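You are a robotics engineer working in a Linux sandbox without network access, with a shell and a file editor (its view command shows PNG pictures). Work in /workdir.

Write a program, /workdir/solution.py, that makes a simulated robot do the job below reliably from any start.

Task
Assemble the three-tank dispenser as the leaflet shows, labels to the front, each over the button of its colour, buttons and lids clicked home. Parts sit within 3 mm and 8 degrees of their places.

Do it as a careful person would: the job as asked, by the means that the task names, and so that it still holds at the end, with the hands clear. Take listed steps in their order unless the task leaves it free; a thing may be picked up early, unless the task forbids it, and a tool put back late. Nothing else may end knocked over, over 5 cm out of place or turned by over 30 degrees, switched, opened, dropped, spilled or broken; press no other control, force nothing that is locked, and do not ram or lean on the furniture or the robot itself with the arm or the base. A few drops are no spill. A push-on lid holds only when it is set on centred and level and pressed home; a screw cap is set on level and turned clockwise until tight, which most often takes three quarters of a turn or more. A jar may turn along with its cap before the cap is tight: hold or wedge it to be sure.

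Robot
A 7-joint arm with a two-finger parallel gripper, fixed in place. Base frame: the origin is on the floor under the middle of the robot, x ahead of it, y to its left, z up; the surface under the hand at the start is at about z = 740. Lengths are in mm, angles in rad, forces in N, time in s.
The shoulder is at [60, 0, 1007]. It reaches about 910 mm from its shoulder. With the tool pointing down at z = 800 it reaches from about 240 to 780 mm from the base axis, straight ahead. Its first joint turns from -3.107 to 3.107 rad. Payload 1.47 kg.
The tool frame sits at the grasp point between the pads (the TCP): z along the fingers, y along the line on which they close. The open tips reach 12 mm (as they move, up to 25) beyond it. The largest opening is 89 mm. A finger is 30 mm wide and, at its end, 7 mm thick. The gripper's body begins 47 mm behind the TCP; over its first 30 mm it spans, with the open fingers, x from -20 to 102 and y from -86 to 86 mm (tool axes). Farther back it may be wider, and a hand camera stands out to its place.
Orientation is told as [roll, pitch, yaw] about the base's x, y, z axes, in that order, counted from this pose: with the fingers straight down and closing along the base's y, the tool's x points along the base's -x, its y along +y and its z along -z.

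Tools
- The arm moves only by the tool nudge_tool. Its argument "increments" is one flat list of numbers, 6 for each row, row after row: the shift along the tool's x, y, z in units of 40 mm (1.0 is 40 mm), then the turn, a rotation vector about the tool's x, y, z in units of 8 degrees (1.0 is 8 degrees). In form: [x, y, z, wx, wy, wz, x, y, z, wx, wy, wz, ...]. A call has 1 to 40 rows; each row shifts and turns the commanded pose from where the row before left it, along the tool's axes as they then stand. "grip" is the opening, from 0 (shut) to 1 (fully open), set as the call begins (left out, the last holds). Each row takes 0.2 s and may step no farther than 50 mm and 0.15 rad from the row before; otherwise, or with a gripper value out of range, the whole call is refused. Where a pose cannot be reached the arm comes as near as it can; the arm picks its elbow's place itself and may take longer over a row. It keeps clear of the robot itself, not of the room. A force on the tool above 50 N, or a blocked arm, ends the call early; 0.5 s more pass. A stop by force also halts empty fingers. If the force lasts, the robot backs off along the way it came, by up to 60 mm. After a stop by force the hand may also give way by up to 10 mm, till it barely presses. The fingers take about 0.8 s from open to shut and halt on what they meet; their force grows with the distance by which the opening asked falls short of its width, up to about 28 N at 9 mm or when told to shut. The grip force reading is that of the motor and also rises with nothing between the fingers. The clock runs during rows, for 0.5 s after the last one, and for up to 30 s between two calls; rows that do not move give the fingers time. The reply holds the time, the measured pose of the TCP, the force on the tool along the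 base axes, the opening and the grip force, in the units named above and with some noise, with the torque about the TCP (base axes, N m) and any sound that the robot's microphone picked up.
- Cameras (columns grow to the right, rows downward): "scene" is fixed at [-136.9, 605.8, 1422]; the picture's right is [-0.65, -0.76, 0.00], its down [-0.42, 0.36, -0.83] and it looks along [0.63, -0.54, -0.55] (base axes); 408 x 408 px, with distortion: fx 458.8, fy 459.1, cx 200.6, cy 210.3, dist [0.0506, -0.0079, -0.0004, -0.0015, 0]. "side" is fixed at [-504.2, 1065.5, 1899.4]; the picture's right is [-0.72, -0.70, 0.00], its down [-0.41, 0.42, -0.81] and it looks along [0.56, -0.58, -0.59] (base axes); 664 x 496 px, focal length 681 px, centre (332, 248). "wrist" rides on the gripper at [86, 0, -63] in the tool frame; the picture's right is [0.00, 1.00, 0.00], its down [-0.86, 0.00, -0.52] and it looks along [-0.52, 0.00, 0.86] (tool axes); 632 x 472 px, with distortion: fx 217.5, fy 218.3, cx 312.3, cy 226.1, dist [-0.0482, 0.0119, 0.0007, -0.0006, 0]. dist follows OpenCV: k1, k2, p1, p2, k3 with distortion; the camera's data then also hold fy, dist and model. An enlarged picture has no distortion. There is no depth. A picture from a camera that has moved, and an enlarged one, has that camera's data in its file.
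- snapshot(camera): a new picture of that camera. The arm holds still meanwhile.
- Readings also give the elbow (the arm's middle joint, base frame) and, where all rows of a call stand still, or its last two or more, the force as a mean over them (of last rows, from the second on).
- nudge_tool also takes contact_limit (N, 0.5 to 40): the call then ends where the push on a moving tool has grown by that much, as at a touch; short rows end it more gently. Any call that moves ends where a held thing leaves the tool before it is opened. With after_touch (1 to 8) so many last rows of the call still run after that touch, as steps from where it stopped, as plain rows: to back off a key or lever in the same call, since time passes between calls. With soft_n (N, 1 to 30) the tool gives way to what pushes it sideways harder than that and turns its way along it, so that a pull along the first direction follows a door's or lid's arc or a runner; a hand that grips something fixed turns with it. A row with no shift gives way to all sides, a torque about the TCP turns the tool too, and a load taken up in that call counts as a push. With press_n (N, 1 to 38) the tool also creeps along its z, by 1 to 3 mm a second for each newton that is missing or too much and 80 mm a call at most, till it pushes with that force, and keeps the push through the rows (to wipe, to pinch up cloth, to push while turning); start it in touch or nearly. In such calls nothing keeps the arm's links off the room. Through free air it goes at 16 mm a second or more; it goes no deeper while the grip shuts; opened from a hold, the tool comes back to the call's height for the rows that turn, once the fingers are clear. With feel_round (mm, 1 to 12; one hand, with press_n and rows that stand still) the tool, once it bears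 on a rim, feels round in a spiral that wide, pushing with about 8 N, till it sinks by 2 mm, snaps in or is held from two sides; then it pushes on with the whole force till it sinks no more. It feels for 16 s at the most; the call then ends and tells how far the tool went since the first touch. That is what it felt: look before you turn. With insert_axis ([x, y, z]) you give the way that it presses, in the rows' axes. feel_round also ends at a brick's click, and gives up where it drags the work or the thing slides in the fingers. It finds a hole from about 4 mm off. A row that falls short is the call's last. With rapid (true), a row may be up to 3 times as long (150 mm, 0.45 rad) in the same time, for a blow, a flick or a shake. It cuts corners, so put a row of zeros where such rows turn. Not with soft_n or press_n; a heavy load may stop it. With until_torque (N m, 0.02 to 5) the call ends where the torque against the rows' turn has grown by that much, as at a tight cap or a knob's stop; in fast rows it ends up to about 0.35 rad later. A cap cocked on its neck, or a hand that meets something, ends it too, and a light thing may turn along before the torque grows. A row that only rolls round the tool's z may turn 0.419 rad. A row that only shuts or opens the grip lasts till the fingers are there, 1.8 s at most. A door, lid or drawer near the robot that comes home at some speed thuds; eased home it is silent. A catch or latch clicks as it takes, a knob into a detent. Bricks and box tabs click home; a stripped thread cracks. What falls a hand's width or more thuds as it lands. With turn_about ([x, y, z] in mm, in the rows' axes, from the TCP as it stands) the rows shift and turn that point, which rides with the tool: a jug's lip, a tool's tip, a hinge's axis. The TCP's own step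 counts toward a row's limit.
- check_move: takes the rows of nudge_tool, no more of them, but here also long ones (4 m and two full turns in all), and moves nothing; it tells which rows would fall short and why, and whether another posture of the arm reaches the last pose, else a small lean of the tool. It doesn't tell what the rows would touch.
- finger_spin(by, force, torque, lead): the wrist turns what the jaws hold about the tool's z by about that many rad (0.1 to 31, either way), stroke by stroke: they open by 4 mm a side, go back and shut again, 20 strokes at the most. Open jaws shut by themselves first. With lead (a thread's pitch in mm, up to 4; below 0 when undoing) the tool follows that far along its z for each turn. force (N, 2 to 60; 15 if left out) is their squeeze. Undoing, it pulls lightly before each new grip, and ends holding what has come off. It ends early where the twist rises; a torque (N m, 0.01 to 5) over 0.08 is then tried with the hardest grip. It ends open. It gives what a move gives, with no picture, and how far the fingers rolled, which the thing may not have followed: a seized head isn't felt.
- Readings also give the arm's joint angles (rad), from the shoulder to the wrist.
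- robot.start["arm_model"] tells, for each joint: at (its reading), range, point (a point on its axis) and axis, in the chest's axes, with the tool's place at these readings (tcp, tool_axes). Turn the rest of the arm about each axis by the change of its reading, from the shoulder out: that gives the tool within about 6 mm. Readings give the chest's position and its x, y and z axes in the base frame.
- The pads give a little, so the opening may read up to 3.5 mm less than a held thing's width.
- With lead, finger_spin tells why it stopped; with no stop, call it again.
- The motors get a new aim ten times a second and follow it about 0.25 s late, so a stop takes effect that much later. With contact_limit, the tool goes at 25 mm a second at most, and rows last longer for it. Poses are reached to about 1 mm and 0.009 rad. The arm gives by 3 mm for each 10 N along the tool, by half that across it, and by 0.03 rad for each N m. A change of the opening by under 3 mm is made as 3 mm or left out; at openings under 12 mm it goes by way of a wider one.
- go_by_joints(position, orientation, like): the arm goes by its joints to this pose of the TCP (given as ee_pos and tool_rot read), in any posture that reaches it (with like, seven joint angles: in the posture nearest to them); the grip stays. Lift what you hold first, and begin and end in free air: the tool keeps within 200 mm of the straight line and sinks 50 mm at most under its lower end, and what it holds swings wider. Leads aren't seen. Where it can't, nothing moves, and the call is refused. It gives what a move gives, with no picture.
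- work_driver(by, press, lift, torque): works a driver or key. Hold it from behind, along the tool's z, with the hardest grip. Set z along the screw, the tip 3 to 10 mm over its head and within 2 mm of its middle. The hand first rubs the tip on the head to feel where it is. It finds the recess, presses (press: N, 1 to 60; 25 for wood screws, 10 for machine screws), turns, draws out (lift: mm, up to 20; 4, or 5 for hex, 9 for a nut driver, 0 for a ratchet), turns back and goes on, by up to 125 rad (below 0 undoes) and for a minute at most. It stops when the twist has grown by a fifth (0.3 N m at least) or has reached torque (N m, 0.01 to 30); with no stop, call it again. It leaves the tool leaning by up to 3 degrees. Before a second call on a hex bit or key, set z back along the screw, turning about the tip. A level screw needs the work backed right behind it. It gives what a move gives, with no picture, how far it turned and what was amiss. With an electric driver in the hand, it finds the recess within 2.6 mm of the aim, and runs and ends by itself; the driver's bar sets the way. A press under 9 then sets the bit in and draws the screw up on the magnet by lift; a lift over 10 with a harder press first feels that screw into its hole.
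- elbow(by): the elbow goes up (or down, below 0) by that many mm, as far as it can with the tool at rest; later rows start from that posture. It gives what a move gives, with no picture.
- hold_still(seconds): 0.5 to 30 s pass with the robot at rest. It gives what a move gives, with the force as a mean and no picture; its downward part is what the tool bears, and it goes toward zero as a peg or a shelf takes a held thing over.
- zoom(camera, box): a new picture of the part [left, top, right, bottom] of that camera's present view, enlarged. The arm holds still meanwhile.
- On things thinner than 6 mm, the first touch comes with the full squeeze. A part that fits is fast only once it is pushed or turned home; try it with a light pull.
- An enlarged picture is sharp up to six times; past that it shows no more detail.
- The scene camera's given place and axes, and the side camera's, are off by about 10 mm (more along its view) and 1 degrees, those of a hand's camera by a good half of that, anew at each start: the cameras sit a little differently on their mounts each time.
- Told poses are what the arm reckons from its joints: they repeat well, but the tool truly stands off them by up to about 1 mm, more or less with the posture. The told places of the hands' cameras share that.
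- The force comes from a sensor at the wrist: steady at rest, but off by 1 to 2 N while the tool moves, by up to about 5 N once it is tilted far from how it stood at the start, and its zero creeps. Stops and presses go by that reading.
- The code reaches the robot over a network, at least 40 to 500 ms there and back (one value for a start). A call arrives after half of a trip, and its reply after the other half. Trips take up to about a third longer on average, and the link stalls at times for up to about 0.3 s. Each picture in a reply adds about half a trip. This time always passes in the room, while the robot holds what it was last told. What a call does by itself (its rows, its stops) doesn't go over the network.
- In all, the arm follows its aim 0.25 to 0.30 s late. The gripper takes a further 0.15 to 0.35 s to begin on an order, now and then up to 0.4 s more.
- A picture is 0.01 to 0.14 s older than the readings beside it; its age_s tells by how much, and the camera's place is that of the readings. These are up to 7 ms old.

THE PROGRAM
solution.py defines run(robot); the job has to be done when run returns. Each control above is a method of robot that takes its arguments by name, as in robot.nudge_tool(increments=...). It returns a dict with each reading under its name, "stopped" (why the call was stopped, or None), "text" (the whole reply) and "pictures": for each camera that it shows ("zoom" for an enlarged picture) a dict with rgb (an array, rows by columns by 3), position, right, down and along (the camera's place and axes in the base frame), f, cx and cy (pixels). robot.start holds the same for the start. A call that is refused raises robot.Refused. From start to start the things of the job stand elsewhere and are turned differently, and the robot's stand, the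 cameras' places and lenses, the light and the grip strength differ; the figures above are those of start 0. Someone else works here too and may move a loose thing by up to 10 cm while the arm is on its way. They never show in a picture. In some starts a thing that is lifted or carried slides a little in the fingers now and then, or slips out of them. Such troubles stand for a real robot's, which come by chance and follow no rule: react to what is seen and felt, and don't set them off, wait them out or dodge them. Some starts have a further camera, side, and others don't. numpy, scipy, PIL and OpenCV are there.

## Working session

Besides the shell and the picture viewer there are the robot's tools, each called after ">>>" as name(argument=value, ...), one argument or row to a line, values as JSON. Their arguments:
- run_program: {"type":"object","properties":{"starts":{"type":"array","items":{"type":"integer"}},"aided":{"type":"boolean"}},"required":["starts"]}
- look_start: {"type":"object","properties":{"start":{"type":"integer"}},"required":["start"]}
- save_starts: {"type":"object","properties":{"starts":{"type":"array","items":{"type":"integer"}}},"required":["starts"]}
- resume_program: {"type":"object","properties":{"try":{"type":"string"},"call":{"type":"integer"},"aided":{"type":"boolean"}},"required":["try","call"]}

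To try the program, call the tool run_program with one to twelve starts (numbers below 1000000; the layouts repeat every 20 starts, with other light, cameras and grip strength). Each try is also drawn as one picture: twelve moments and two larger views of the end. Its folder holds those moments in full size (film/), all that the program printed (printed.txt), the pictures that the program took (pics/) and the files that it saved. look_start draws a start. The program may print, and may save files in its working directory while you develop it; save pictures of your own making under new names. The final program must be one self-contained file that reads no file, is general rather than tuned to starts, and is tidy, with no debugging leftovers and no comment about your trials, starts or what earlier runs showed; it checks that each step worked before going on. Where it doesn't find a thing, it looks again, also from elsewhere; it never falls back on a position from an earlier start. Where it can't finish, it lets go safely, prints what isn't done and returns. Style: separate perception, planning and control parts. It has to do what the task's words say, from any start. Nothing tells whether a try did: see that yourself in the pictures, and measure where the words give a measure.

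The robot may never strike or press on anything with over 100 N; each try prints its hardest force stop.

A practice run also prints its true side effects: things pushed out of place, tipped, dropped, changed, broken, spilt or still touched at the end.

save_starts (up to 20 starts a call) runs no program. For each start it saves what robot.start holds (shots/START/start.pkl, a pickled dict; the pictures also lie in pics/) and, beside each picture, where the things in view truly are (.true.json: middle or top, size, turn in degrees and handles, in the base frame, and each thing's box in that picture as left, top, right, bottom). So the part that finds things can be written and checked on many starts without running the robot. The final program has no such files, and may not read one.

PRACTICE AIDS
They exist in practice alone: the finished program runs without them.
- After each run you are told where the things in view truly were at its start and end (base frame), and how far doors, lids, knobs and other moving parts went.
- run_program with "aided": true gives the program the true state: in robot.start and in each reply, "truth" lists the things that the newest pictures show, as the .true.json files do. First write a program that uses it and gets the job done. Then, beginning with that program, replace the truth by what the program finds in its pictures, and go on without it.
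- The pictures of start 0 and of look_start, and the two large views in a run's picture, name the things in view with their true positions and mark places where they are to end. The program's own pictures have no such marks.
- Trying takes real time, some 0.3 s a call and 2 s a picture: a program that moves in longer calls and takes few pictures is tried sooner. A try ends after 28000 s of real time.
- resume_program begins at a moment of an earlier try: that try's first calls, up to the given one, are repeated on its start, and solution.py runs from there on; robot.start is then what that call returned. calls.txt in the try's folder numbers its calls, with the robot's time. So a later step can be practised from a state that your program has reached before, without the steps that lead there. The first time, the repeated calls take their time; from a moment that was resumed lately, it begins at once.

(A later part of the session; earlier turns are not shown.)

```bash
cd /workdir && sed -n 331,600p src/50_planning.py; cat src/60_control.py
```

```text
    pose = hand_pose((x, 0, z), yaw, tilt) @ shift(aside)
    sink = (pose[2, 3] - how.tips - 15 * abs(np.sin(tilt))) / np.cos(tilt)
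    return pose @ shift(z=sink - finger_reach(how.width))


def hand_on(kind, yaw, tilt):
    """The usual hand on a part. A tilted hand takes a low part with its lower corner."""
    return hand_at(HANDLING[kind], yaw, tilt, np.clip(tilt / deg(16), -1, 1) * 6 * (kind in ("ring", "lid")))


def headroom(hand, width):
    """How far the hand stays over the plane z = 0. Its body counts as lower than it is."""
    points = hand_points(width + 14)
    return (apply(hand, points)[:, 2] - 9 * (points[:, 2] < -25)).min()


@functools.lru_cache(maxsize=None)
def hands_across(kind, tilt):
    """The hand's poses, in a fallen part's axes, that take it across its y axis; the most upright first."""
    (width, x, z), rest, hands = HANDLING[kind].across, resting(kind, tilt), []
    own = apply(rest, shape_points(SHAPES[kind]))
    for slant, yaw in itertools.product(sorted(range(-48, 69, 6), key=abs), (0, np.pi)):
        hand = hand_pose(apply(rest, (x, 0, z)), yaw, deg(slant))
        inside = apply(inverse(hand), own)
        inside = inside[(np.abs(inside[:, 0]) < 17) & (np.abs(inside[:, 1]) > 10)]
        hand = hand @ shift(z=min(10, 35 + inside[:, 2].min()) - finger_reach(width))
        lift = max(2 - headroom(hand, width), 0)
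        if lift < 10:
            hands.append(inverse(rest) @ shift(z=lift) @ hand)
    return hands


def righted(tilt):
    """The tilt at which a fallen part is set down next: a quarter turn is as much as the hand can do."""
    return int(np.sign(tilt) * max(abs(tilt) - 90, 0))


def righting_hands(kind, tilt):
    """Those hands across a fallen part that can bring it lowest over the table once it is turned."""
    hands, rest = hands_across(kind, tilt), resting(kind, righted(tilt))
    rooms = [min(headroom(rest @ hand, HANDLING[kind].across[0]), 0) for hand in hands]
    return [hand for hand, room in zip(hands, rooms) if room > max(rooms) - 3.5]


def next_hand(kind, tilt):
    """The hand's pose with which a part that rests at this tilt is best taken up again."""
    if tilt and tilt in RESTS[kind]:
        return righting_hands(kind, tilt)[0]
    return inverse(resting(kind, tilt)) @ hand_on(kind, 0, 0)


@dataclass
class Grasp:
    thing: Thing
    part: np.ndarray    # the thing's pose, turned within its symmetry to face the hand
    hand: np.ndarray    # the hand's pose in these axes
    width: float
    cost: float
    gap: float = 0.0
    in_way: list = field(default_factory=list)

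    @property
    def pose(self):
        return self.part @ self.hand


def grasps_on(thing, hands=hands_across):
    """All the ways to take a thing."""
    kind, how, period = thing.kind, HANDLING[thing.kind], deg(RESTS[thing.kind][thing.tilt])
    if thing.tilt:
        parts = [thing.ground @ turn(z=spin) @ resting(kind, thing.tilt) for spin in np.arange(0, 6.2, period)]
        return [Grasp(thing, part, hand, how.across[0], 2 * lean(part @ hand @ FINGERS_DOWN))
                for part in parts for hand in hands(kind, thing.tilt)]
    grasps = []
    for yaw, tilt in itertools.product(deg(how.yaws), deg(TILTS)):
        aside = yaw if kind == "tank" else wrap(yaw, period) if period else 0.0
        cost = abs(tilt) * (3 + (tilt > 0)) + (1.0 if kind == "tank" else 0.7) * min(abs(aside), 1.5)
        grasps.append(Grasp(thing, thing.pose @ turn(z=yaw - aside), hand_on(kind, aside, tilt), how.width, cost))
    return grasps


def tight_grasps(thing):
    """More ways to take an upright thing in a tight spot. They serve only to move it from there."""
    if thing.tilt:
        return []
    kind, grasps = thing.kind, []
    top = corners_of(SHAPES[kind])[:, 2].max()
    for how in [HANDLING[kind]] + [BUTTON_LENGTHWISE] * (kind == "button"):
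        yaws = range(0, 360, 5) if how.yaws is ANY_YAW else how.yaws
        for yaw, tilt, aside in itertools.product(deg(yaws), deg(range(-36, 21, 4)), (-8, 0, 8)):
            if top - how.tips - (15 - aside * np.sign(tilt)) * np.tan(abs(tilt)) > 1.7:
                cost = 3 * abs(tilt) + abs(aside) / 10
                grasps.append(Grasp(thing, thing.pose, hand_at(how, yaw, tilt, aside), how.width, cost))
    return grasps


class Planner:
    def __init__(self, kinematics, scene):
        self.kinematics, self.scene = kinematics, scene
        self.tried = []   # the hand's poses at earlier grasps, which are not taken again so readily

    def room_at(self, pose, gap):
        """How far the hand keeps from everything at this pose, up to a limit."""
        placed = self.scene.fixtures() + [thing.placed for thing in self.scene.loose]
        return Obstacles(placed).clearance(apply(pose, hand_points(gap)), 40.0)

    def struck(self, poses, points, spare, but=None):
        """The loose things that points come near on their way through these poses."""
        return [thing for thing in self.scene.loose if thing is not but
                and Obstacles([thing.placed]).along(poses, points, spare) < spare]

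    def can_insert(self, kind, hand, seat):
        poses = [pose @ hand for pose in way_in(kind, seat)]
        poses.insert(0, shift(z=50) @ poses[0])
        points = hand_points(HANDLING[kind].width + 9)
        if kind == "button" and apply(hand, points)[:, 2].min() > 9:
            return False   # the pads have to bear on it in line with its stem
        return (np.isfinite(self.kinematics.costs(poses)).all()
                and Obstacles(self.scene.fixtures()).along(poses, points, 5.0) > 0.5)

    def choose(self, options, suits=lambda grasp: True):
        """The best of some grasps on one thing, with its opening and the loose things in its way."""
        if not options:
            return None
        thing, poses = options[0].thing, np.array([option.pose for option in options])
        costs = np.maximum(self.kinematics.costs(poses), self.kinematics.costs(shift(z=FREE_AIR) @ poses))
        for option, pose, cost in zip(options, poses, costs):
            option.cost += 0.5 * cost + 3 * sum(
                apart(pose, other) < 25 and np.linalg.norm(untwist(inverse(other) @ pose)[3:]) < deg(25)
                for other in self.tried)
        fixed = Obstacles(self.scene.fixtures())
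        loose = Obstacles([other.placed for other in self.scene.loose if other is not thing])
        best = None
        for option in sorted(options, key=lambda option: option.cost):
            if option.cost >= (best.cost if best else np.inf):
                break
            path = [shift(z=FREE_AIR) @ option.pose, shift(z=4) @ option.pose]
            for spare, extra in ((14, 0.0), (8, 0.6)):
                points = hand_points(option.width + spare)
                room = fixed.along(path, points, 16.0)
                if room < 3.5:
                    continue
                near = loose.along(path, points, room)
                in_way = self.struck(path, points, 3.5, thing) if near < 3.5 else []
                cost = option.cost + extra + (16 - max(near, 3.5)) ** 2 / 80 + 4 * len(in_way)
                if cost < (best.cost if best else np.inf) and suits(option):
                    best = replace(option, cost=cost, gap=option.width + spare, in_way=in_way)
                if near >= 16:
                    break
        return best

    def grasp_for_seat(self, thing, seat):
        """The best grasp from which an upright part can be put in its seat."""
        kind, roll = thing.kind, self.kinematics.roll
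        options = [replace(option, cost=option.cost + 0.125 * abs(roll(option.pose) - roll(seat @ option.hand)))
                   for option in grasps_on(thing) if kind == "tank" or option.hand[1, 1] > 0]
        grasp = self.choose(options, lambda option: self.can_insert(kind, option.hand, seat))
        if grasp:
            points = hand_points(HANDLING[kind].width + 9, (SHAPES[kind], inverse(grasp.hand)))
            poses = [pose @ grasp.hand for pose in way_in(kind, seat)]
            grasp.in_way += self.struck([shift(z=FREE_AIR) @ poses[0], *poses], points, 7.0, thing)
            grasp.in_way += self.contents(thing)
        return grasp

    def contents(self, thing):
        """What has fallen into a tray."""
        if thing.kind != "tray":
            return []
        return self.struck([thing.pose @ shift(z=5)], skin(SHAPES["tray"][0]), 0.1, thing)

    def grasp_for_righting(self, thing):
        """The best free grasp with which a fallen part can be turned toward upright and set down."""
        grasp = self.choose(grasps_on(thing, righting_hands))
        if grasp and not grasp.in_way and next(self.free_spots(thing, grasp.hand, righted(thing.tilt)), None):
            return grasp
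        return None

    def grasp_for_clearing(self, things):
        """A free grasp on one of these things, or else on something that hinders taking them."""
        queue = list(things)
        for options in (grasps_on, tight_grasps):
            for thing in queue:
                grasp = self.choose(options(thing))
                if grasp and not grasp.in_way:
                    return grasp
                queue += [other for other in (grasp.in_way if grasp else ()) if other not in queue]
        return None

    def free_spots(self, thing, hand, tilt, keep_free=()):
        """Yields the thing at places where this hand can set it down at a tilt, to be taken up again."""
        scene, rest = self.scene, resting(thing.kind, tilt)
        placed = scene.fixtures() + [other.placed for other in scene.loose if other is not thing]
        size = 60.0 if thing.kind == "tray" else 35.0
        spots = scene.table.grid(15.0).reshape(-1, 3)
        reach = np.linalg.norm((spots - self.kinematics.shoulder)[:, :2], axis=1)
        spots = spots[(reach > 340) & (reach < 660) & (scene.table.inside(spots) > size)]
        room = np.min([depth_in(other, apply(inverse(pose), spots + z * UP))
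                       for other, pose in [*placed, *keep_free] for z in (4, 36)], 0)
        cost = np.linalg.norm(spots - thing.pose[:3, 3], axis=1) / 12 - room.clip(None, size + 45)
        cost -= scene.table.inside(spots).clip(None, 90) / 2
        obstacles, reserved = Obstacles(placed), Obstacles(keep_free)
        own = apply(rest, shape_points(SHAPES[thing.kind]))
        how, hands = HANDLING[thing.kind], [rest @ hand, rest @ next_hand(thing.kind, tilt)]
        fingers = hand_points(max(how.width + 30, how.across[0] + 14 if thing.tilt else 0))
        bodies = [own, *(apply(pose, fingers) for pose in hands)]
        yaws = [0, 35, -35, 70, -70] + [105, -105, 140, -140, 180] * bool(thing.tilt)
        cost[room < size] = np.inf
        for _ in range(120):
            if np.isinf(cost.min(initial=np.inf)):
                return
            spot = spots[cost.argmin()]
            cost[np.linalg.norm(spots - spot, axis=1) < 25] = np.inf
            for yaw in deg(yaws):
                ground = shift(*spot) @ turn(z=heading(scene.table.axes) + yaw)
                path = [shift(z=FREE_AIR) @ ground, ground]
                if (scene.table.inside(apply(ground, own)).min() > 12
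                        and reserved.clearance(apply(ground, own), 10.0) >= 10
                        and all(obstacles.along(path, points, 12.0) >= 12 for points in bodies)
                        and self.kinematics.costs([stop @ pose for stop in path for pose in hands]).max() < 1.6):
                    yield replace(thing, pose=ground @ rest, tilt=tilt)
                    break

    def courses(self, start, goal, now, points, load=None):
        """Yields poses that lead the hand from start to goal, for each way to wind the last joint.

        An empty hand stays above everything loose. A load (its points in the tool's axes) is
        carried no higher than the things in its way ask for.
        """
        postures, costs = (values[:, 0] for values in self.kinematics.postures([goal]))
        for index in np.argsort(costs + 0.25 * np.abs(postures - now).max(1)):
            if np.isfinite(costs[index]):
                rolls = self.kinematics.roll(start, now[6]), self.kinematics.roll(goal, postures[index, 6])
                yield Course(self.kinematics, self.scene, start, goal, rolls, points, load).best()


# ======================================================================================
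# Control: the arm and its camera
# ======================================================================================

class Trouble(Exception):
    """A step did not go as planned."""


class NoWay(Trouble):
    """The arm can't get to a pose."""


class Missing(Trouble):
    """A part is nowhere to be found."""


# What can end a step: a trouble, or numbers that go wrong on a picture with nothing to fit in it.
MISHAPS = (Trouble, ValueError, LookupError, ArithmeticError, RuntimeError, cv2.error)


class Arm:
    """Moves the hand, and keeps track of the pose that it was last told to take."""

    def __init__(self, robot):
        self.robot, self.clicks, self.loaded = robot, 0, False
        self._read(robot.start)
        self.aim = self.pose.copy()

    def _read(self, reply):
        self.gap, self.angles = reply["finger_gap"], np.array(reply["joint angles"])
        self.force, self.moment = np.array(reply.get("mean force", reply["force"])), np.array(reply["moment"])
        self.pose = shift(*reply["ee_pos"])
        self.pose[:3, :3] = Rotation.from_euler("xyz", reply["tool_rot"]).as_matrix()
        self.pose = self.pose @ FINGERS_DOWN
        self.clicks += any(word in str(reply.get("heard", "")) for word in ("snap", "click"))

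    def _call(self, control, aim, **arguments):
        """Runs a control that should end at the aim. Gives the reason if it ended early."""
        try:
            reply = getattr(self.robot, control)(**arguments)
        except self.robot.Refused as refusal:
            raise NoWay(str(refusal)) from refusal
        self._read(reply)
        short = "out of reach" in reply["text"]
        self.aim = self.pose.copy() if reply["stopped"] or short else aim.copy()
        if short:
            raise NoWay("the arm fell short of its aim")
        return reply["stopped"]

    def _rows(self, poses):
        steps = [untwist(inverse(a) @ b) for a, b in zip([self.aim, *poses], poses)]
        return (np.array(steps) / np.repeat([40.0, deg(8)], 3)).ravel().tolist()

    def _nudge(self, poses, **options):
        for first in range(0, len(poses), 40):
            some = poses[first:first + 40]
            stopped = self._call("nudge_tool", some[-1], increments=self._rows(some), **options)
            if stopped:
                return stopped
        return None

    def _line(self, target, step):
        angle = np.linalg.norm(untwist(inverse(self.aim) @ target)[3:])
        count = int(max(apart(self.aim, target) / step, angle / 0.1)) + 1
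        return [between(self.aim, target, (k + 1) / count) for k in range(count)]

    def reaches(self, course, then=()):
        """Tells whether the arm, as it stands, can follow a course and then go to some more poses."""
        some = course[::-(len(course) // (40 - len(then)) + 1)][::-1] + list(then)
        try:
            text = self.robot.check_move(increments=self._rows(some))["text"]
            LOG("  check", text[:300]) if "every row is in reach" not in text else None
            return "every row is in reach" in text
        except self.robot.Refused:
            return False

    def follow(self, poses):
        stopped = self._nudge(poses)
        if stopped:
            raise Trouble(stopped)

    def move(self, target, step=20.0, rest=0):
        """Goes along a straight line, and stands still for some rows."""
        for _ in range(3):
            stopped = self._nudge(self._line(target, step) + [target] * rest)
            if not stopped:
                return
            if self.loaded or "left the tool" not in stopped:   # else the tips only came off what they pressed
                break
        raise Trouble(stopped)

    def feel(self, target, limit=5.0, step=4.0):
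        """Goes slowly along a straight line. Tells whether it was stopped on the way."""
        return bool(self._nudge(self._line(target, step), contact_limit=limit))

    def approach(self, target):
        """Goes slowly to a pose that should be free."""
        if self.feel(target, 6.0, 8.0):
            raise Trouble("the hand met something on its way")

    def settle(self, target, within=0.5, free=UP):
        """Corrects the aim until the hand is at the target; along one direction less exactly."""
        for _ in range(3):
            error = untwist(inverse(self.pose) @ target)
            off = self.pose[:3, :3] @ error[:3]
            if np.linalg.norm(off - 0.5 * free * (off @ free)) < within and np.linalg.norm(error[3:]) < 0.013:
                break
            self.move(self.aim @ twist(error * (1.0 if np.linalg.norm(off) > 2 else 0.6)))

    def push(self, way, step, unloaded):
        """Pushes on by a step and gives way to side forces. Gives the force against the way."""
        load = self.force - unloaded
        side = load - way * (load @ way)
        self.move(shift(*way * step + (0.2 * side).clip(-1.5, 1.5)) @ self.aim, rest=2)
        return -(self.force - unloaded) @ way

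    def feel_round(self, way):
        """Feels round for the opening with what the hand holds."""
        self._nudge([self.aim] * 2, press_n=10, feel_round=4, insert_axis=(way @ self.aim[:3, :3]).tolist())
        self.aim = self.pose.copy()

    def relax(self, unloaded):
        """Eases off until the hand hardly bears on anything."""
        for _ in range(5):
            load = self.force - unloaded
            if np.linalg.norm(load) < 4:
                break
            self.move(between(self.aim, self.pose, 0.8) if np.linalg.norm(load) > 10
                      else shift(*0.25 * load) @ self.aim, rest=2)

    def grip(self, gap):
        self._nudge([self.aim], grip=float(np.clip(gap / FULL_GAP, 0, 1)))
        self.loaded = gap == 0 and self.gap > 2

    def rest(self):
        """Stands still and gives the force. Stops leave the aim in doubt: a free hand tells it anew."""
        self._nudge([self.aim] * 2)
        if np.linalg.norm(self.force) < 6 and apart(self.aim, self.pose) > 1.5:
            LOG("  resync", (self.pose - self.aim)[:3, 3])
            self.aim = self.pose.copy()
        return self.force

    def swing(self, pose, posture):
        """Goes to a pose by the joints. The shoulder only turns along while the elbow is out to one side."""
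        if abs(self.angles[1]) < 0.2 and abs(self.angles[0] - posture[0]) > 0.6:
            self._call("elbow", self.aim, by=-30)
        angles = Rotation.from_matrix((pose @ FINGERS_DOWN)[:3, :3]).as_euler("xyz")
        stopped = self._call("go_by_joints", pose, position=pose[:3, 3].tolist(),
                             orientation=angles.tolist(), like=posture.tolist())
        if stopped:
            raise Trouble(stopped)


class Camera:
    """Takes the wrist camera's pictures."""

    def __init__(self, arm):
        self.arm, self.rig = arm, Rig()
        self.lens = arm.robot.start["pictures"]["wrist"]
        self.size = np.array(self.lens["rgb"].shape[1::-1])

    def view(self, picture):
        return View(picture, self.rig, self.arm.pose, self.arm.gap)

    def whole(self):
        return self.view(self.arm.robot.snapshot(camera="wrist")["pictures"]["wrist"])

    def part(self, middle, times):
        half = self.size / 2 / np.clip(times, 1, 6)
        middle = np.clip(middle, half, self.size - half)
        corners = np.r_[middle - half, middle + half].round().astype(int)
        return self.view(self.arm.robot.zoom(camera="wrist", box=corners.tolist())["pictures"]["zoom"])

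    def halves(self):
        """Two enlarged pictures of what the gripper leaves in sight."""
        return [self.part(self.size * (x, 0.37), 2) for x in (0.26, 0.74)]

    def close(self, points, margin=8.0):
        """An enlarged picture that holds these points, with a margin in mm."""
        local = apply(inverse(self.arm.pose @ self.rig.place @ self.rig.mount), points)
        depth = local[:, 2:].clip(40)
        flat = (local[:, :2] / depth).clip(-1.5, 1.5)
        flat *= 1 + self.lens["dist"][0] * (flat ** 2).sum(1, keepdims=True)
        low, high = (flat - margin / depth).min(0), (flat + margin / depth).max(0)
        middle = (low + high) / 2 * self.lens["f"] + (self.lens["cx"], self.lens["cy"])
        return self.part(middle, (self.size / (high - low) / self.lens["f"]).min())
```

```bash
cd /workdir && cat src/65_worker.py
```

```text
# ======================================================================================
# Control: getting about and looking round
# ======================================================================================

class Worker:
    """Takes the hand through the room and keeps the scene up to date."""

    def __init__(self, robot):
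        self.arm, self.kinematics = Arm(robot), Kinematics(robot.start)
        self.camera = Camera(self.arm)
        groups = [[self.camera.view(picture) if name == "wrist" else View(picture, Rig())]
                  for name, picture in robot.start["pictures"].items()]
        self.scene = Scene(find_table(groups, TABLE_HEIGHT))
        self.planner = Planner(self.kinematics, self.scene)
        self.held = None
        self.bay_hues = None
        self.stale = False   # whether things may lie otherwise than the scene has them
        self.lost = dict.fromkeys(SHAPES, 0)

    def points(self):
        return hand_points(self.arm.gap, self.held and self.held.placed)

    def rise(self):
        """Lifts the hand straight up, over everything loose."""
        lift = self.scene.table.height + FREE_AIR - apply(self.arm.aim, self.points())[:, 2].min()
        if lift > 5:
            self.arm.move(shift(z=lift) @ self.arm.aim)

    def glide(self, goal, then=()):
        """Goes to a pose, over or round whatever is in the way. Tells whether there was a way.

        The arm arrives in a posture from which it reaches the further poses as well.
        """
        arm = self.arm
        if self.planner.room_at(goal, arm.gap) < 0.5:
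            LOG("  NOWAY no room", goal[:3, 3])
            return False
        for course in self.planner.courses(arm.aim, goal, arm.angles, self.points(), self.held and self.held.corners):
            if arm.reaches(course, then):
                arm.follow(course)
                return True
            LOG("  NOWAY", goal[:3, 3])
        return False

    def untangle(self):
        """Brings the arm back to its plain posture, at a place where that hardly moves the hand."""
        for posture in self.kinematics.plain_postures(heading(self.scene.table.axes), self.arm.angles):
            pose = self.kinematics.forward(posture[None])[0][0]
            if self.planner.room_at(pose, self.arm.gap) >= 40 and self.glide(pose):
                with contextlib.suppress(NoWay):
                    return self.arm.swing(pose, posture)
        return None

    def travel(self, goal, then=()):
        if not self.held and abs(self.arm.angles[2]) > 1.0 and apart(self.arm.pose, goal) > 170:
            self.untangle()
        if self.glide(goal, then):
            return
        if not self.held and np.isfinite(self.kinematics.costs([goal])[0]):
            self.untangle()
            if self.glide(goal, then):
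                return
        raise NoWay("there is no clear way")

    def travel_with(self, goal, gap, then):
        """Takes the empty hand to a pose and an opening. On the way it has the narrower one."""
        self.rise()
        if gap < self.arm.gap:
            self.arm.grip(gap)
        self.travel(goal, then)
        if abs(self.arm.angles[0]) > 2.6:   # the shoulder has wound up on the way
            self.untangle()
            self.travel(goal, then)
        if gap > self.arm.gap + 1:
            self.arm.grip(gap)

    def visit(self, poses):
        """Goes to the first of these poses that can be reached."""
        for pose in poses:
            try:
                if self.planner.room_at(pose, self.arm.gap) > 12:
                    self.travel(pose)
                    return True
            except NoWay:
                continue
        return False

    def overhead(self, x, ys):
        """Pictures from above a row of places on the table, the nearer end first."""
        table, views = self.scene.table, []
        backward = apply(inverse(table.axes), self.arm.pose[:3, 3])[1] > ys.mean()
        for y in ys[::-1] if backward else ys:
            if self.visit(overhead_views(table, self.kinematics.shoulder, x, y)):
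                views += self.camera.halves()
        return views

    def front_row(self, attempt):
        table = self.scene.table
        inset, margin = ((140, 190), (60, 120), (220, 260))[attempt % 3]
        return self.overhead(table.low[0] + inset, np.linspace(table.low[1] + margin, table.high[1] - margin, 5))

    def back_row(self, attempt):
        table = self.scene.table
        middle = apply(inverse(table.axes), self.scene.housing[:3, 3])[1] + (0, -60, 60)[attempt % 3]
        return self.overhead(table.high[0] - 100, middle + np.array([-130, 30, 220]))

    def find_fixtures(self):
        """Finds the table's edges, the housing and the leaflet; gives the views that show them."""
        scene, views = self.scene, []
        for attempt in range(3):
            views += self.front_row(attempt)
            scene.table = find_table([views], scene.table.height)
            survey = Survey(views, scene.table)
            housing, leaflet = survey.find_housing(), survey.find_leaflet()
            if housing is not None and leaflet is not None:
                scene.housing = find_mount(survey.nearest(housing, 3), HOUSING, housing)
                scene.leaflet = scene.housing @ inverse(housing) @ leaflet
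                return views
        raise Trouble("the housing and the leaflet were not found")

    def calibrate(self, overhead):
        """Finds the camera's mount and the housing's pose, from several sides."""
        scene = self.scene
        views = Survey(overhead, scene.table).nearest(scene.housing, 3)
        for y, *angles in ((0, 100, 5), (-30, -80, 5), (-40, 0, 5), (50, 0, -12)):
            views += self.look_from(scene.housing @ shift(-10, y, 80), apply(scene.housing, corners_of(HOUSING)),
                                    [angles], (290, 350, 420))
        fingers = [view.with_hand() for view in overhead[:12]]
        rough = find_mount(views, HOUSING, scene.housing)
        fit = fit_shape(views, HOUSING, rough, (5, 5, 3, 0, 0, 0.03), (3, 2, 2, 1.5, 1),
                        noise=ROUGH_NOISE, finger_views=fingers)
        if fit.match < 0.5:
            raise Trouble("the views of the housing don't agree")
        fit = fit_shape(views, HOUSING, fit.pose, (5, 5, 3, 0, 0, 0.01), (2, 1.5, 1, 1), finger_views=fingers)
        sunk = TABLE_HEIGHT - fit.pose[2, 3]   # within the pictures' error, the told height is the better one
        scene.housing = fit_shape(views, HOUSING, shift(z=sunk * (abs(sunk) < 3)) @ fit.pose, (5, 5, 0, 0, 0, 0.01),
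                                  (1.5, 1, 1, 0.7, 0.7, 0.5), finger_views=fingers).pose
        scene.table = find_table([overhead], scene.housing[2, 3])

    def look_from(self, target, points, angles, distances):
        """Yields enlarged pictures of some points from each reachable yaw and tilt (degrees) about a pose."""
        for yaw, tilt in angles:
            if self.visit(viewpoint(target[:3, 3], far, heading(target) + deg(yaw), deg(tilt)) for far in distances):
                yield self.camera.close(points, 15)

    def search_ledges(self, views, missing):
        """Looks for parts that have fallen on the housing, at a seat or into the tray."""
        scene, housing = self.scene, self.scene.housing
        views = [*views, *self.look_from(housing @ shift(-25, 0, 60), apply(housing, corners_of(HOUSING)),
                                         ((-40, -10), (0, -20), (0, 20), (40, -10)), (300, 350, 420))]
        for kind in filter(missing.get, missing):
            rim = HANDLING[kind].rim
            ledges = [(housing @ shift(-35, 0, PLATE_TOP), (65, 150, 0)), (housing @ shift(z=SHELF_TOP), (22, 120, 0))]
            ledges += [(tray.pose @ shift(z=TRAY_FLOOR), (36, 88, 0)) for tray in scene.loose if tray.kind == "tray"]
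            ledges += [(seat_of(kind, bay, housing) @ shift(z=rim / 2), (12, 12, rim / 2 + 1)) for bay in range(3)
                       if (kind, bay) not in scene.fitted and HANDLING[kind].way[2]]
            found = Survey(views, scene.table).search_ledges(kind, missing[kind], ledges, scene.everything())
            LOG("  on ledges", [(t.kind, t.tilt, t.pose[:3, 3].round().tolist(), round(float(t.match), 2)) for t in found])
            scene.loose += found
        return views

    def study_tank(self, tank, views, fallen):
        """Finds which end of a tank is up and where its label is, if need be from closer by."""
        scene, blockers = self.scene, self.scene.everything(but=tank)
        front = heading(scene.table.axes) - heading(tank.ground)
        yaws = sorted((45, -45, 135, -135), key=lambda yaw: abs(wrap(deg(yaw) - front)))
        closer = self.look_from(tank.ground @ shift(z=40), tank.corners, [(yaw, -12) for yaw in yaws], (240, 300, 380))
        while True:
            tank = right_end_up(views, tank, blockers) if fallen else tank
            tank = tank if tank.tilt else read_label(views, tank, scene.wood, blockers)
            view = next(closer, None) if tank.hue is None and not tank.tilt else None
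            if view is None:
                LOG("  tank", tank.tilt, tank.hue)
                return tank
            views = [*views, view]

    def missing(self):
        """How many parts of each kind are neither fitted nor known to lie about."""
        kinds = [thing.kind for thing in [*self.scene.loose, *self.scene.fitted.values()]]
        return {kind: (1 if kind == "tray" else len(BAY_Y)) - kinds.count(kind) for kind in SHAPES}

    def survey(self, views=()):
        """Finds the loose parts. While any is newly missing it looks again, from other places."""
        scene = self.scene
        for attempt in range(3):
            fallen = not views
            if not views:
                self.rise()
                views = self.front_row(attempt) + self.back_row(attempt)
            survey = Survey(views, scene.table)
            scene.wood, leaflet, scene.loose = survey.wood, survey.find_leaflet(), []
            scene.leaflet = scene.leaflet if leaflet is None else leaflet
            scene.loose = survey.find_parts(self.missing(), scene.everything(), fallen)
            if fallen and any(self.missing().values()):
                views = self.search_ledges(views, self.missing())
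            LOG("SURVEY", [(t.kind, t.tilt, *t.pose[:2, 3].round().tolist(), round(float(t.match), 2)) for t in scene.loose])
            if attempt == 2 or all(count <= self.lost[kind] for kind, count in self.missing().items()):
                break
            views = ()
        self.lost, self.stale = self.missing(), False
        for index, thing in enumerate(scene.loose):
            if thing.kind == "tank":
                scene.loose[index] = self.study_tank(thing, views, fallen)

    def read_leaflet(self, views):
        """Reads which colour belongs in which bay, if need be from closer by."""
        scene = self.scene
        plan = scene.leaflet @ SHEET_PLAN
        corners = apply(plan, [(0, y, z) for y in (-70, 70) for z in (-38, 38)])
        closer = self.look_from(plan, corners, ((0, -25), (25, -25), (-25, -25), (0, -10)), (260, 320, 400))
        for some in itertools.chain([views], ([view] for view in closer)):
            self.bay_hues = read_leaflet(some, scene.leaflet, scene.wood, scene.everything()[1:])
            if self.bay_hues:
                return
        raise Trouble("the leaflet can't be read")

    def get_bearings(self):
        self.arm.grip(FULL_GAP)
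        views = self.find_fixtures()
        views += self.back_row(0)
        self.calibrate(views)
        self.survey(views)
        self.read_leaflet(views)
```

```bash
cd /workdir && cat src/70_job.py; cat tools/devlog.py
```

```text
# ======================================================================================
# Control: taking parts up and setting them down
# ======================================================================================

class Handler(Worker):
    """Takes parts up, watches how they lie in the fingers, and sets them down."""

    def __init__(self, robot):
        super().__init__(robot)
        self.width = 0.0   # of the part in the fingers

    def holding(self, kind):
        return -(7 if kind == "ring" else 3.5) < self.arm.gap - self.width < 3

    def find_again(self, thing, span, blockers):
        """A close look at a part that is about to be gripped. Gives its pose; if it is hidden, the last seen."""
        yaws = turns(thing.kind, span if RESTS[thing.kind][thing.tilt] else 0)
        view = self.camera.close(thing.corners, span + 6)
        if not in_sight(view, thing, blockers):
            LOG("  hidden")
            return thing.pose
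        seen = examine([view], thing, self.scene.wood, blockers, (span, span, 0), yaws)
        LOG("  seen", DEBUG[-1].notes, SHOW(inverse(thing.pose) @ DEBUG[-1].pose))
        if seen is None or (thing.kind == "button" and abs(wrap(seen.hue - thing.hue)) > 0.7):
            raise Trouble(f"the {thing.kind} is no longer where it was")
        return seen.pose

    def pick(self, grasp):
        arm, scene, thing = self.arm, self.scene, grasp.thing
        LOG("PICK", thing.kind, thing.tilt, grasp.part[:3, 3], "cost", round(grasp.cost, 2), "gap", grasp.gap, SHOW(grasp.pose @ FINGERS_DOWN))
        self.planner.tried.append(grasp.pose)
        lift = scene.table.height + FREE_AIR - apply(grasp.pose, hand_points(grasp.gap))[:, 2].min()
        self.travel_with(shift(z=max(lift, 45)) @ grasp.pose, grasp.gap, with_leeway(grasp.pose))
        arm.rest()
        if scene.changed(self.camera.whole(), grasp.part[:3, 3]):
            raise Trouble("something has been moved")
        arm.approach(shift(z=45) @ grasp.pose)
        blockers = scene.everything(but=thing)
        thing.pose = self.find_again(thing.at(grasp.part), 8.0, blockers)
        target = thing.pose @ grasp.hand
        arm.move(shift(z=45) @ target)
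        arm.approach(target)
        arm.settle(target, 1.0)
        self.find_again(thing, 2.0, blockers)
        arm.grip(0)
        self.width = grasp.width
        if not self.holding(thing.kind):
            raise Trouble(f"the fingers missed the {thing.kind}")
        fit = fit_shape([self.camera.close(thing.corners, 10)], SHAPES[thing.kind], thing.pose,
                        (2, 3, 0, 0, 0, 0.05), FINE, blockers, thing.ground)
        LOG("  gripped", round(fit.match, 2), fit.points, SHOW(grasp.hand @ inverse(arm.pose) @ fit.pose))
        gone = [thing, *self.planner.contents(thing)]
        scene.loose = [other for other in scene.loose if other not in gone]
        self.stale |= len(gone) > 1
        self.held = thing.at(inverse(arm.pose) @ fit.pose)
        self.draw_out()

    def draw_out(self):
        """Takes a tray or a button that reaches into the housing out to the front."""
        arm, housing = self.arm, self.scene.housing
        x, y, z = apply(inverse(housing) @ arm.pose, self.held.corners).T
        inside = (x > -37) & (x < WALL_FRONT + 3) & (np.abs(y) < 112) & (z < SHELF_TOP - 3)
        if HANDLING[self.held.kind].way[0] and inside.any():
            arm.approach(shift(z=max(PLATE_TOP + 12 - z.min(), 0)) @ arm.aim)
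            arm.approach(shift(*housing[:3, 0] * (-62 - x[inside].max())) @ arm.aim)

    def check_hold(self, also=np.zeros((0, 3))):
        """Measures anew how the part lies between the fingers: it may have slid.

        Gives the picture, which shows some further points as well.
        """
        held = self.held
        if not self.holding(held.kind):
            raise Trouble(f"the {held.kind} has left the fingers")
        corners = apply(self.arm.pose, held.corners)
        view = self.camera.close(np.r_[corners, corners - 20 * UP, also], 12)
        pose = find_in_fingers(view, held, self.scene.built())
        held.pose = inverse(view.tool) @ (shift(z=-12) @ view.tool @ held.pose if pose is None else pose)
        if pose is None:
            raise Trouble(f"it can't be told how the {held.kind} lies in the fingers")
        return view

    def let_go(self):
        self.arm.grip(self.width + 9)
        self.held = None

    def put_down(self, depth):
        """Lowers the held part until it touches something, and lets go."""
        self.arm.feel(shift(z=-depth) @ self.arm.aim, 3.0, 2.0)
        if not self.holding(self.held.kind):
            raise Trouble(f"the {self.held.kind} has left the fingers")
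        self.let_go()

    def set_aside(self, tilt, keep_free=()):
        """Sets the held part down on a free spot of the table, at this tilt."""
        arm, held = self.arm, self.held
        self.draw_out()
        spots = self.planner.free_spots(held.at(arm.pose @ held.pose), inverse(held.pose), tilt, keep_free)
        for spot in itertools.islice(spots, 6):
            LOG("ASIDE", held.kind, tilt, spot.pose[:3, 3], SHOW(spot.pose @ inverse(held.pose) @ FINGERS_DOWN))
            if self.glide(shift(z=CARRY_GAP) @ spot.pose @ inverse(held.pose), with_leeway(spot.pose @ inverse(held.pose))):
                self.check_hold()
                arm.move(shift(z=CARRY_GAP) @ spot.pose @ inverse(held.pose))
                self.put_down(CARRY_GAP + 8)
                self.scene.loose.append(spot)
                self.stale |= tilt != held.tilt
                if spot.kind == "tank" and spot.hue is None and not self.stale:
                    self.rise()
                    self.scene.loose[-1] = self.study_tank(spot, [], False)
                return
        raise NoWay(f"there is no room to set the {held.kind} down")

    def clear_away(self, things, keep_free=()):
        """Moves one of these things, or something that hinders that, to a free spot."""
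        grasp = self.planner.grasp_for_clearing(things)
        if grasp is None:
            raise NoWay(f"the {things[0].kind} can't be taken up")
        self.pick(grasp)
        self.set_aside(grasp.thing.tilt, [([box((-200, 0), (-115, 115), (0, 150))], self.scene.housing), *keep_free])

    def stand_up(self, thing):
        """Turns a fallen part toward upright; where it lies badly for that, moves it first."""
        grasp = self.planner.grasp_for_righting(thing)
        if grasp is None:
            return self.clear_away([thing])
        self.pick(grasp)
        return self.set_aside(righted(thing.tilt))

    def recover(self):
        """Gets the hand empty and free after something went wrong."""
        arm = self.arm
        with contextlib.suppress(*MISHAPS):
            arm.rest()
            if self.held and self.holding(self.held.kind):
                self.set_aside(self.held.tilt)
        if self.held:
            self.stale = True
            with contextlib.suppress(Trouble):
                if self.holding(self.held.kind):
                    self.put_down(apply(arm.pose, hand_points(arm.gap))[:, 2].min() - self.scene.table.height + 2)
            self.held = None
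        with contextlib.suppress(Trouble):
            if arm.loaded:
                arm.grip(arm.gap + 9)
            self.rise()


# ======================================================================================
# The job
# ======================================================================================

TRAY = ("tray", 1)
STEPS = [TRAY] + [(kind, bay) for kind in ("button", "valve", "ring", "tank", "lid") for bay in range(3)]
RESTS_ON = {"ring": "valve", "tank": "ring", "lid": "tank"}
COLOURED = ("button", "tank")
BAY_NAMES = ("left", "middle", "right")
HARDEST_PUSH = 41.0
TRIES = 8


class Assembler(Handler):
    """Fetches the parts one by one, puts them in and checks them."""

    def __init__(self, robot):
        super().__init__(robot)
        self.done, self.tries = set(), dict.fromkeys(STEPS, 0)
        self.tray_searched = set()

    def belongs(self, thing, bay):
        if thing.kind not in COLOURED:
            return True
        return thing.hue is not None and np.argmin(np.abs(wrap(np.array(self.bay_hues) - thing.hue))) == bay

    def fetch(self, kind, bay):
        """Takes up a part for this seat, after standing it up and clearing away what hinders that."""
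        scene, seat = self.scene, seat_of(kind, bay, self.scene.housing)
        for _ in range(10):
            if self.stale:
                self.survey()
            things = [thing for thing in scene.loose if thing.kind == kind]
            ready = [thing for thing in things if not thing.tilt and self.belongs(thing, bay)]
            fallen = [thing for thing in things if thing.tilt]
            unread = [thing for thing in things if not thing.tilt and kind == "tank" and thing.hue is None]
            grasps = [self.planner.grasp_for_seat(thing, seat) for thing in ready]
            grasp = min(filter(None, grasps), key=lambda grasp: grasp.cost + 4 * len(grasp.in_way), default=None)
            if grasp and not grasp.in_way:
                return self.pick(grasp)
            if grasp:
                self.clear_away(grasp.in_way, [(hand_shape(grasp.gap), grasp.pose)])
            elif self.may_lie_in_tray(kind, bay, ready + fallen):
                self.take_tray_out()
                raise NoWay("the tray has to go back in first")
            elif ready:
                self.clear_away(ready)
            elif unread:
                self.clear_away(unread)
            elif fallen:
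                self.stand_up(fallen[0])
            else:
                raise Missing(f"no {kind} for the {BAY_NAMES[bay]} bay is in sight")
        raise NoWay(f"the way to the {kind} can't be cleared")

    def may_lie_in_tray(self, kind, bay, things):
        """Tells whether the part for a seat is, or may be, in the fitted tray and out of reach there."""
        tray = self.scene.fitted.get(TRAY)
        if tray is None or (not things and (not self.lost[kind] or (kind, bay) in self.tray_searched)):
            return False
        self.tray_searched.add((kind, bay))
        return all(thing in self.planner.contents(tray) for thing in things)

    def take_tray_out(self):
        tray = self.scene.fitted.pop(TRAY)
        self.scene.loose.append(tray)
        self.done.discard(TRAY)
        self.clear_away([tray])
        self.stale, self.lost = True, dict.fromkeys(SHAPES, 0)

    # ---- Putting a part in

    def local_seat(self, view, kind, bay):
        """The seat as this view shows it: the arm's reckoning is off a little with each posture."""
        scene = self.scene
        in_hand = [(SHAPES[kind], view.tool @ self.held.pose)] if self.held else []
        if kind == "lid":
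            tank = scene.fitted["tank", bay]
            if in_hand:
                rim = search_shape([view], TANK_RIM, tank.pose, (3, 3, 0), 0.5, deg([-2, 0, 2]), in_hand)
                fit = fit_shape([view], TANK_RIM, rim, (1.0, 1.0, 0.3, 0, 0, 0.02), FINE[2:], in_hand, noise=0.0)
            else:
                fit = fit_shape([view], *tank.placed, (1.0, 1.0, 0.3, 0, 0, 0.02), FINE[1:], noise=0.0)
            LOG("  seat", round(fit.match, 2), fit.points, SHOW(inverse(tank.pose) @ fit.pose))
            return fit.pose @ shift(z=HANDLING["lid"].seat[1] - HANDLING["tank"].seat[1])
        fit = fit_shape([view], HOUSING, scene.housing, (1.0, 1.0, 0.3, 0, 0, 0.002), FINE[1:],
                        in_hand + scene.built()[1:], noise=0.0)
        LOG("  seat", round(fit.match, 2), fit.points, SHOW(inverse(scene.housing) @ fit.pose))
        return seat_of(kind, bay, fit.pose)

    def drive(self, home, way, unloaded, limit_at):
        """Pushes toward home in small steps, up to a force that depends on how far it still is.

        A part that slips on as the hand eases off is pushed again. Gives the distance left; if the
        part has slid in the fingers, the distance at which it was held up.
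        """
        arm, clicks, force, held_up = self.arm, self.arm.clicks, 0.0, []

        def short():
            return (home - arm.pose)[:3, 3] @ way

        def finished():
            return force >= limit_at(short()) or short() < -4 or (arm.clicks > clicks and short() < 3)
        for _ in range(30):
            if finished():
                arm.relax(unloaded)
                if finished():
                    break
                force = 0.0
            force = arm.push(way, np.clip((limit_at(short()) - force) / 2.2, 1.0, 3.0), unloaded)
            held_up += [short()] if force > 22 else []
        arm.relax(unloaded)
        LOG("  driven: short", round(short(), 1), "force", round(force, 1), "clicks", arm.clicks - clicks, "side", (home - arm.pose)[:3, 3])
        return 0.0 if arm.clicks > clicks else held_up[0] if held_up and short() < -2.5 else short()

    def lower_between_rails(self, seat, home):
        """Lowers the tray onto the plate. Where it meets a rail, it steps away from that side."""
        arm, high, unloaded = self.arm, self.arm.aim, self.arm.moment
        for _ in range(6):
            arm.feel(shift(z=-16) @ high, 3.0, 2.5)
            LOG("  lowered", (arm.pose - home)[:3, 3])
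            if (arm.pose - home)[2, 3] < 3:
                return True
            arm.move(shift(z=-1.5) @ arm.aim, rest=2)
            high = shift(*-np.sign((arm.moment - unloaded) @ seat[:3, 0]) * 0.8 * seat[:3, 1]) @ high
            arm.move(high)
        return False

    def put_in(self, kind, seat, feel_round):
        """Takes the held part along its way in. Tells whether it got well in; if not, backs out."""
        arm, how, way = self.arm, HANDLING[kind], seat[:3, :3] @ HANDLING[kind].way
        hover, start, home = [stop @ inverse(self.held.pose) for stop in way_in(kind, seat)]

        def limit_at(short):
            return 14.0 if short > how.rim - 3 else HARDEST_PUSH if how.clicks or short > 2 else 7.0
        arm.move(hover)
        unloaded = arm.rest()
        arm.feel(start, 6.0, 8.0)
        if apart(arm.pose, start) < 4:
            arm.settle(start, 0.6, way)
            if kind != "tray" or self.lower_between_rails(seat, home):
                arm.feel(shift(*way * ((home - start)[:3, 3] @ way + 4)) @ arm.aim, 5.0, 2.5)
                LOG("  felt", (home - arm.pose)[:3, 3])
                short = self.drive(home, way, unloaded, limit_at) if self.holding(kind) else np.inf
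                if short > how.rim - 3 and feel_round and self.holding(kind):
                    arm.feel_round(way)
                    short = self.drive(home, way, unloaded, limit_at)
                if -3.5 < short < 0.55 * how.rim:
                    return True
            arm.move(start)
        arm.move(hover)
        return False

    def insert(self, kind, bay):
        """Puts the held part in its seat and lets go. Gives the seat as it was seen."""
        seat = seat_of(kind, bay, self.scene.housing)
        hover, start, home = [stop @ inverse(self.held.pose) for stop in way_in(kind, seat)]
        self.travel(hover, [start, *with_leeway(home)])
        for attempt in range(4):
            view = self.check_hold(Thing(kind, seat).corners)
            if not self.planner.can_insert(kind, inverse(self.held.pose), seat):
                raise NoWay(f"the {kind} has slid too far in the fingers")
            seat = self.local_seat(view, kind, bay)
            if self.put_in(kind, seat, attempt > 0 and kind != "tray") and self.holding(kind):
                self.let_go()
                return seat
        raise Trouble(f"the {kind} doesn't go in")

    def press_home(self, kind, seat):
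        """Presses a part that sits in its seat home with the finger tips."""
        arm, how = self.arm, HANDLING[kind]
        (gap, x, z), way = how.press, seat[:3, :3] @ how.way
        home = seat @ hand_pose((x, 0, z + finger_reach(gap)), 0)
        start = shift(*-way * (how.rim + 5)) @ home
        arm.move(shift(z=35) @ arm.aim)
        self.travel_with(start, gap, with_leeway(home))
        unloaded = arm.rest()
        arm.settle(start, 0.8, way)
        arm.feel(shift(*way * (how.rim + 9)) @ arm.aim, 5.0, 2.5)
        self.drive(home, way, unloaded, lambda short: HARDEST_PUSH if how.clicks else 28.0 if short > 1.5 else 14.0)
        arm.move(start)

    def inspect(self, kind, bay, yaw):
        """Looks at a seat. Gives it as seen, and the part that is found in or just before it."""
        scene, shape, how = self.scene, SHAPES[kind], HANDLING[kind]
        seat = seat_of(kind, bay, scene.housing)
        target = apply(seat, corners_of(shape).mean(0))
        if not self.visit(viewpoint(target, far, heading(seat) + yaw, deg(tilt))
                          for far, tilt in ((190, -8), (190, 0), (240, 0), (300, 8))):
            raise NoWay(f"the {kind} can't be looked at")
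        view = self.camera.close(Thing(kind, seat).corners, 22)
        seat = self.local_seat(view, kind, bay)
        others = scene.built(but=(kind, bay))
        guess = search_shape([view], shape, seat @ shift(*-8 * how.way), 11 * np.abs(how.way), 1.0, blockers=others)
        fit = fit_shape([view], shape, guess, np.r_[0.6 + 2 * np.abs(how.way), 0.02, 0.02, 0.03], FINE, others, noise=0.0)
        thing = recognise([view], Thing(kind, fit.pose, match=fit.match), scene.wood, others)
        LOG("  placed", kind, DEBUG[-1].notes, fit.points, SHOW(inverse(seat) @ fit.pose), thing is not None)
        if thing and kind == "tank":
            thing = read_label([view], thing, scene.wood, others)
        return seat, thing if fit.match > 0.5 else None

    # ---- The steps

    def install(self, kind, bay):
        scene = self.scene
        self.fetch(kind, bay)
        part, clicks = self.held, self.arm.clicks
        seat = self.insert(kind, bay)
        scene.fitted[kind, bay] = part.at(seat_of(kind, bay, scene.housing))
        if HANDLING[kind].clicks and self.arm.clicks == clicks:
            self.press_home(kind, seat)

    def confirm(self, kind, bay):
        """Makes sure that the right part is home in a seat, pressing it if it stands out."""
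        for yaw in deg([0, 25, -25]):
            seat, thing = self.inspect(kind, bay, yaw)
            if thing is None or not self.belongs(thing, bay):
                continue
            off = untwist(inverse(seat) @ thing.pose)
            if np.linalg.norm(off[3:]) > deg(6):
                continue
            if off[:3] @ HANDLING[kind].way < -2:
                self.press_home(kind, seat)
            elif np.linalg.norm(off[:3]) < 2.6:
                return
        del self.scene.fitted[kind, bay]
        raise Trouble(f"the {kind} is not in its place")

    def next_step(self):
        """The first step of the leaflet that is not done, can be done and has not been given up."""
        return next(((kind, bay) for kind, bay in STEPS if (kind, bay) not in self.done and self.tries[kind, bay] < TRIES
                     and (kind not in RESTS_ON or (RESTS_ON[kind], bay) in self.done)), None)

    def work(self):
        while step := self.next_step():
            try:
                LOG("=====", *step)
                LOG_STATE(self)
                if step not in self.scene.fitted:
                    self.install(*step)
                self.confirm(*step)
                self.done.add(step)
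            except MISHAPS as trouble:
                LOG("TROUBLE", *step, trouble, "" if isinstance(trouble, Trouble) else "CRASH " + __import__("traceback").format_exc())
                LOG_STATE(self)
                self.tries[step] += TRIES / 2 if isinstance(trouble, Missing) else 1
                self.stale |= not isinstance(trouble, NoWay)
                self.recover()

    def assemble(self):
        """Does all the steps; then tries again what is left, and looks at each part with nothing on it."""
        self.work()
        self.tries = {step: min(count, TRIES - 3) for step, count in self.tries.items()}
        self.done = {(kind, bay) for kind, bay in self.done if kind in RESTS_ON.values()}
        self.work()


def run(robot):
    job = Assembler(robot)
    try:
        job.get_bearings()
        LOG_CAL(job)
        job.assemble()
    except MISHAPS as trouble:
        print("Stopped:", trouble)
    finally:
        job.recover()
    missing = [kind if kind == "tray" else f"{BAY_NAMES[bay]} {kind}" for kind, bay in STEPS
               if (kind, bay) not in job.done]
    print("Not done: " + ", ".join(missing) if missing else "The dispenser is assembled.")


# ---- development only ----
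import pickle as _pickle, time as _time
np.set_printoptions(precision=2, suppress=True, linewidth=200)
_LOG = open("log.txt", "w")
def LOG(*a):
    print(*a, file=_LOG, flush=True)
_PLAIN = ('stopped','text','t','ee_pos','tool_rot','force','moment','finger_gap','grip_force','joint angles','elbow',"joints allow a turn about the tool's z of",'chest position','chest axes','truth','pictures','mean force')
_JOB = []; DROPS = None
class Spy:
    def __init__(s, robot):
        s.r = robot; s.start = robot.start; s.Refused = robot.Refused; s.n = 0; s.drops = 0; s.truth = {}; s.note(robot.start)
    def note(s, o):
        if 'truth' in o: s.seen = o['truth']
    def near(s, o):
        if not o.get('truth') or 'tool' not in vars(s): return ''
        t = min([t for t in o['truth'] if 'centre' in t], key=lambda t: np.linalg.norm(np.array(t['centre']) - s.tool[:3, 3]))
        return f"T {t['name']} {t['centre']} rel {apply(inverse(s.tool), t['centre']).round(1).tolist()} yaw {t['yaw']} tilt {t['tilt']}"
    def nudge_tool(s, **k):
        rows = len(k['increments']) // 6
        job = _JOB[0] if _JOB else None
        if DROPS and job and job.held and set(k) == {'increments'} and rows >= 6 and s.drops < DROPS[1]:
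            if 'rng' not in vars(s): s.rng = np.random.default_rng(int(abs(sum(s.start['ee_pos'])) * 10) + DROPS[2])
            if s.rng.random() < DROPS[0].get(job.held.kind, 0):
                n = int(s.rng.integers(2, rows + 1)); s.drops += 1; call = s.__getattr__('nudge_tool')
                LOG('INJECT drop', job.held.kind, n, 'of', rows)
                o = call(increments=k['increments'][:6 * n])
                if not o['stopped']:
                    call(increments=[0.0] * 18, grip=min((o['finger_gap'] + 22) / 88.8, 1)); call(increments=[0.0] * 6, grip=0.0)
                    o = call(increments=[0.0] * 6); o['stopped'] = 'injected: the held thing left the tool'
                return o
        return s.__getattr__('nudge_tool')(**k)
    def __getattr__(s, name):
        def call(**k):
            s.n += 1
            show = {a: (np.round(np.reshape(b, (-1, 6)).sum(0) * [40, 40, 40, 8, 8, 8], 1).tolist() + [len(b) // 6] if a == 'increments' else np.round(b, 2).tolist() if not isinstance(b, str) else b) for a, b in k.items()}
            try:
                o = getattr(s.r, name)(**k)
            except s.r.Refused as e:
                LOG(f'#{s.n} REFUSED', name, show, e); s.n -= 1; raise
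            s.note(o)
            if name in ('snapshot', 'zoom'):
                LOG(f'#{s.n}', name, show.get('box', ''), s.near(o), list(o) if s.n < 6 else '')
                p = list(o['pictures'].values())[0]
                _pickle.dump({'pictures': {'p': {**p, 'rgb': cv2.imencode('.png', p['rgb'])[1]}}, 'truth': o.get('truth'), 'gap': getattr(s, 'gap', 88.8), 'tool': getattr(s, 'tool', None)}, open(f'p{s.n:04d}.pkl', 'wb'))
            elif 'ee_pos' in o:
                s.gap = o['finger_gap']; s.tool = shift(*o['ee_pos']); s.tool[:3, :3] = Rotation.from_euler('xyz', o['tool_rot']).as_matrix(); s.tool = s.tool @ FINGERS_DOWN
                LOG(f'#{s.n}', name[:5], *[f'{a[:5]}={b}' for a, b in show.items()], '->', o['t'], o['ee_pos'], np.round(np.degrees(o['tool_rot']), 1).tolist(), 'F', o.get('mean force', o['force']), 'M', o['moment'], 'gap', o['finger_gap'], o['grip_force'],
                    *(['J', np.round(o['joint angles'], 2).tolist()]), (o['stopped'] or '')[:70], *[f'{a}:{o[a]}' for a in o if a not in _PLAIN and not a.startswith('stopped')])
            return o
        return call
def SHOW(p): return untwist(p) * [1, 1, 1, 57.3, 57.3, 57.3]
def LOG_CAL(job):
    _JOB[:] = [job]
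    _pickle.dump(((job.camera.rig.place, job.camera.rig.mount), job.scene.housing, job.scene.leaflet, job.bay_hues), open("cal.pkl", "wb"))
    LOG("CAL", SHOW(job.camera.rig.mount), job.camera.rig.place[:3, 3], job.scene.housing[:3, 3], np.degrees(heading(job.scene.housing)), np.degrees(job.bay_hues or 0))
def LOG_STATE(job):
    s = job.scene; T = lambda t: t and (t.kind, t.pose, t.hue, t.tilt)
    _pickle.dump(dict(rig=(job.camera.rig.place, job.camera.rig.mount, job.camera.rig._readings), table=(s.table.axes, s.table.low, s.table.high), housing=s.housing, leaflet=s.leaflet, wood=s.wood,
        loose=[T(t) for t in s.loose], fitted={k: T(t) for k, t in s.fitted.items()}, held=T(job.held), hues=job.bay_hues, done=job.done, angles=job.arm.angles, aim=job.arm.aim, gap=job.arm.gap,
        start={k: v for k, v in job.arm.robot.start.items() if k not in ("pictures", "truth")}), open(f"state{job.arm.robot.n:04d}.pkl", "wb"))
_run = run
def run(robot):
    import traceback
    t0 = _time.time()
    try: _run(Spy(robot))
    except Exception:
        LOG("CRASH", traceback.format_exc()); print("CRASH", traceback.format_exc()[-300:])
    LOG("END real", round(_time.time() - t0), "cpu", round(_time.process_time()))
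```

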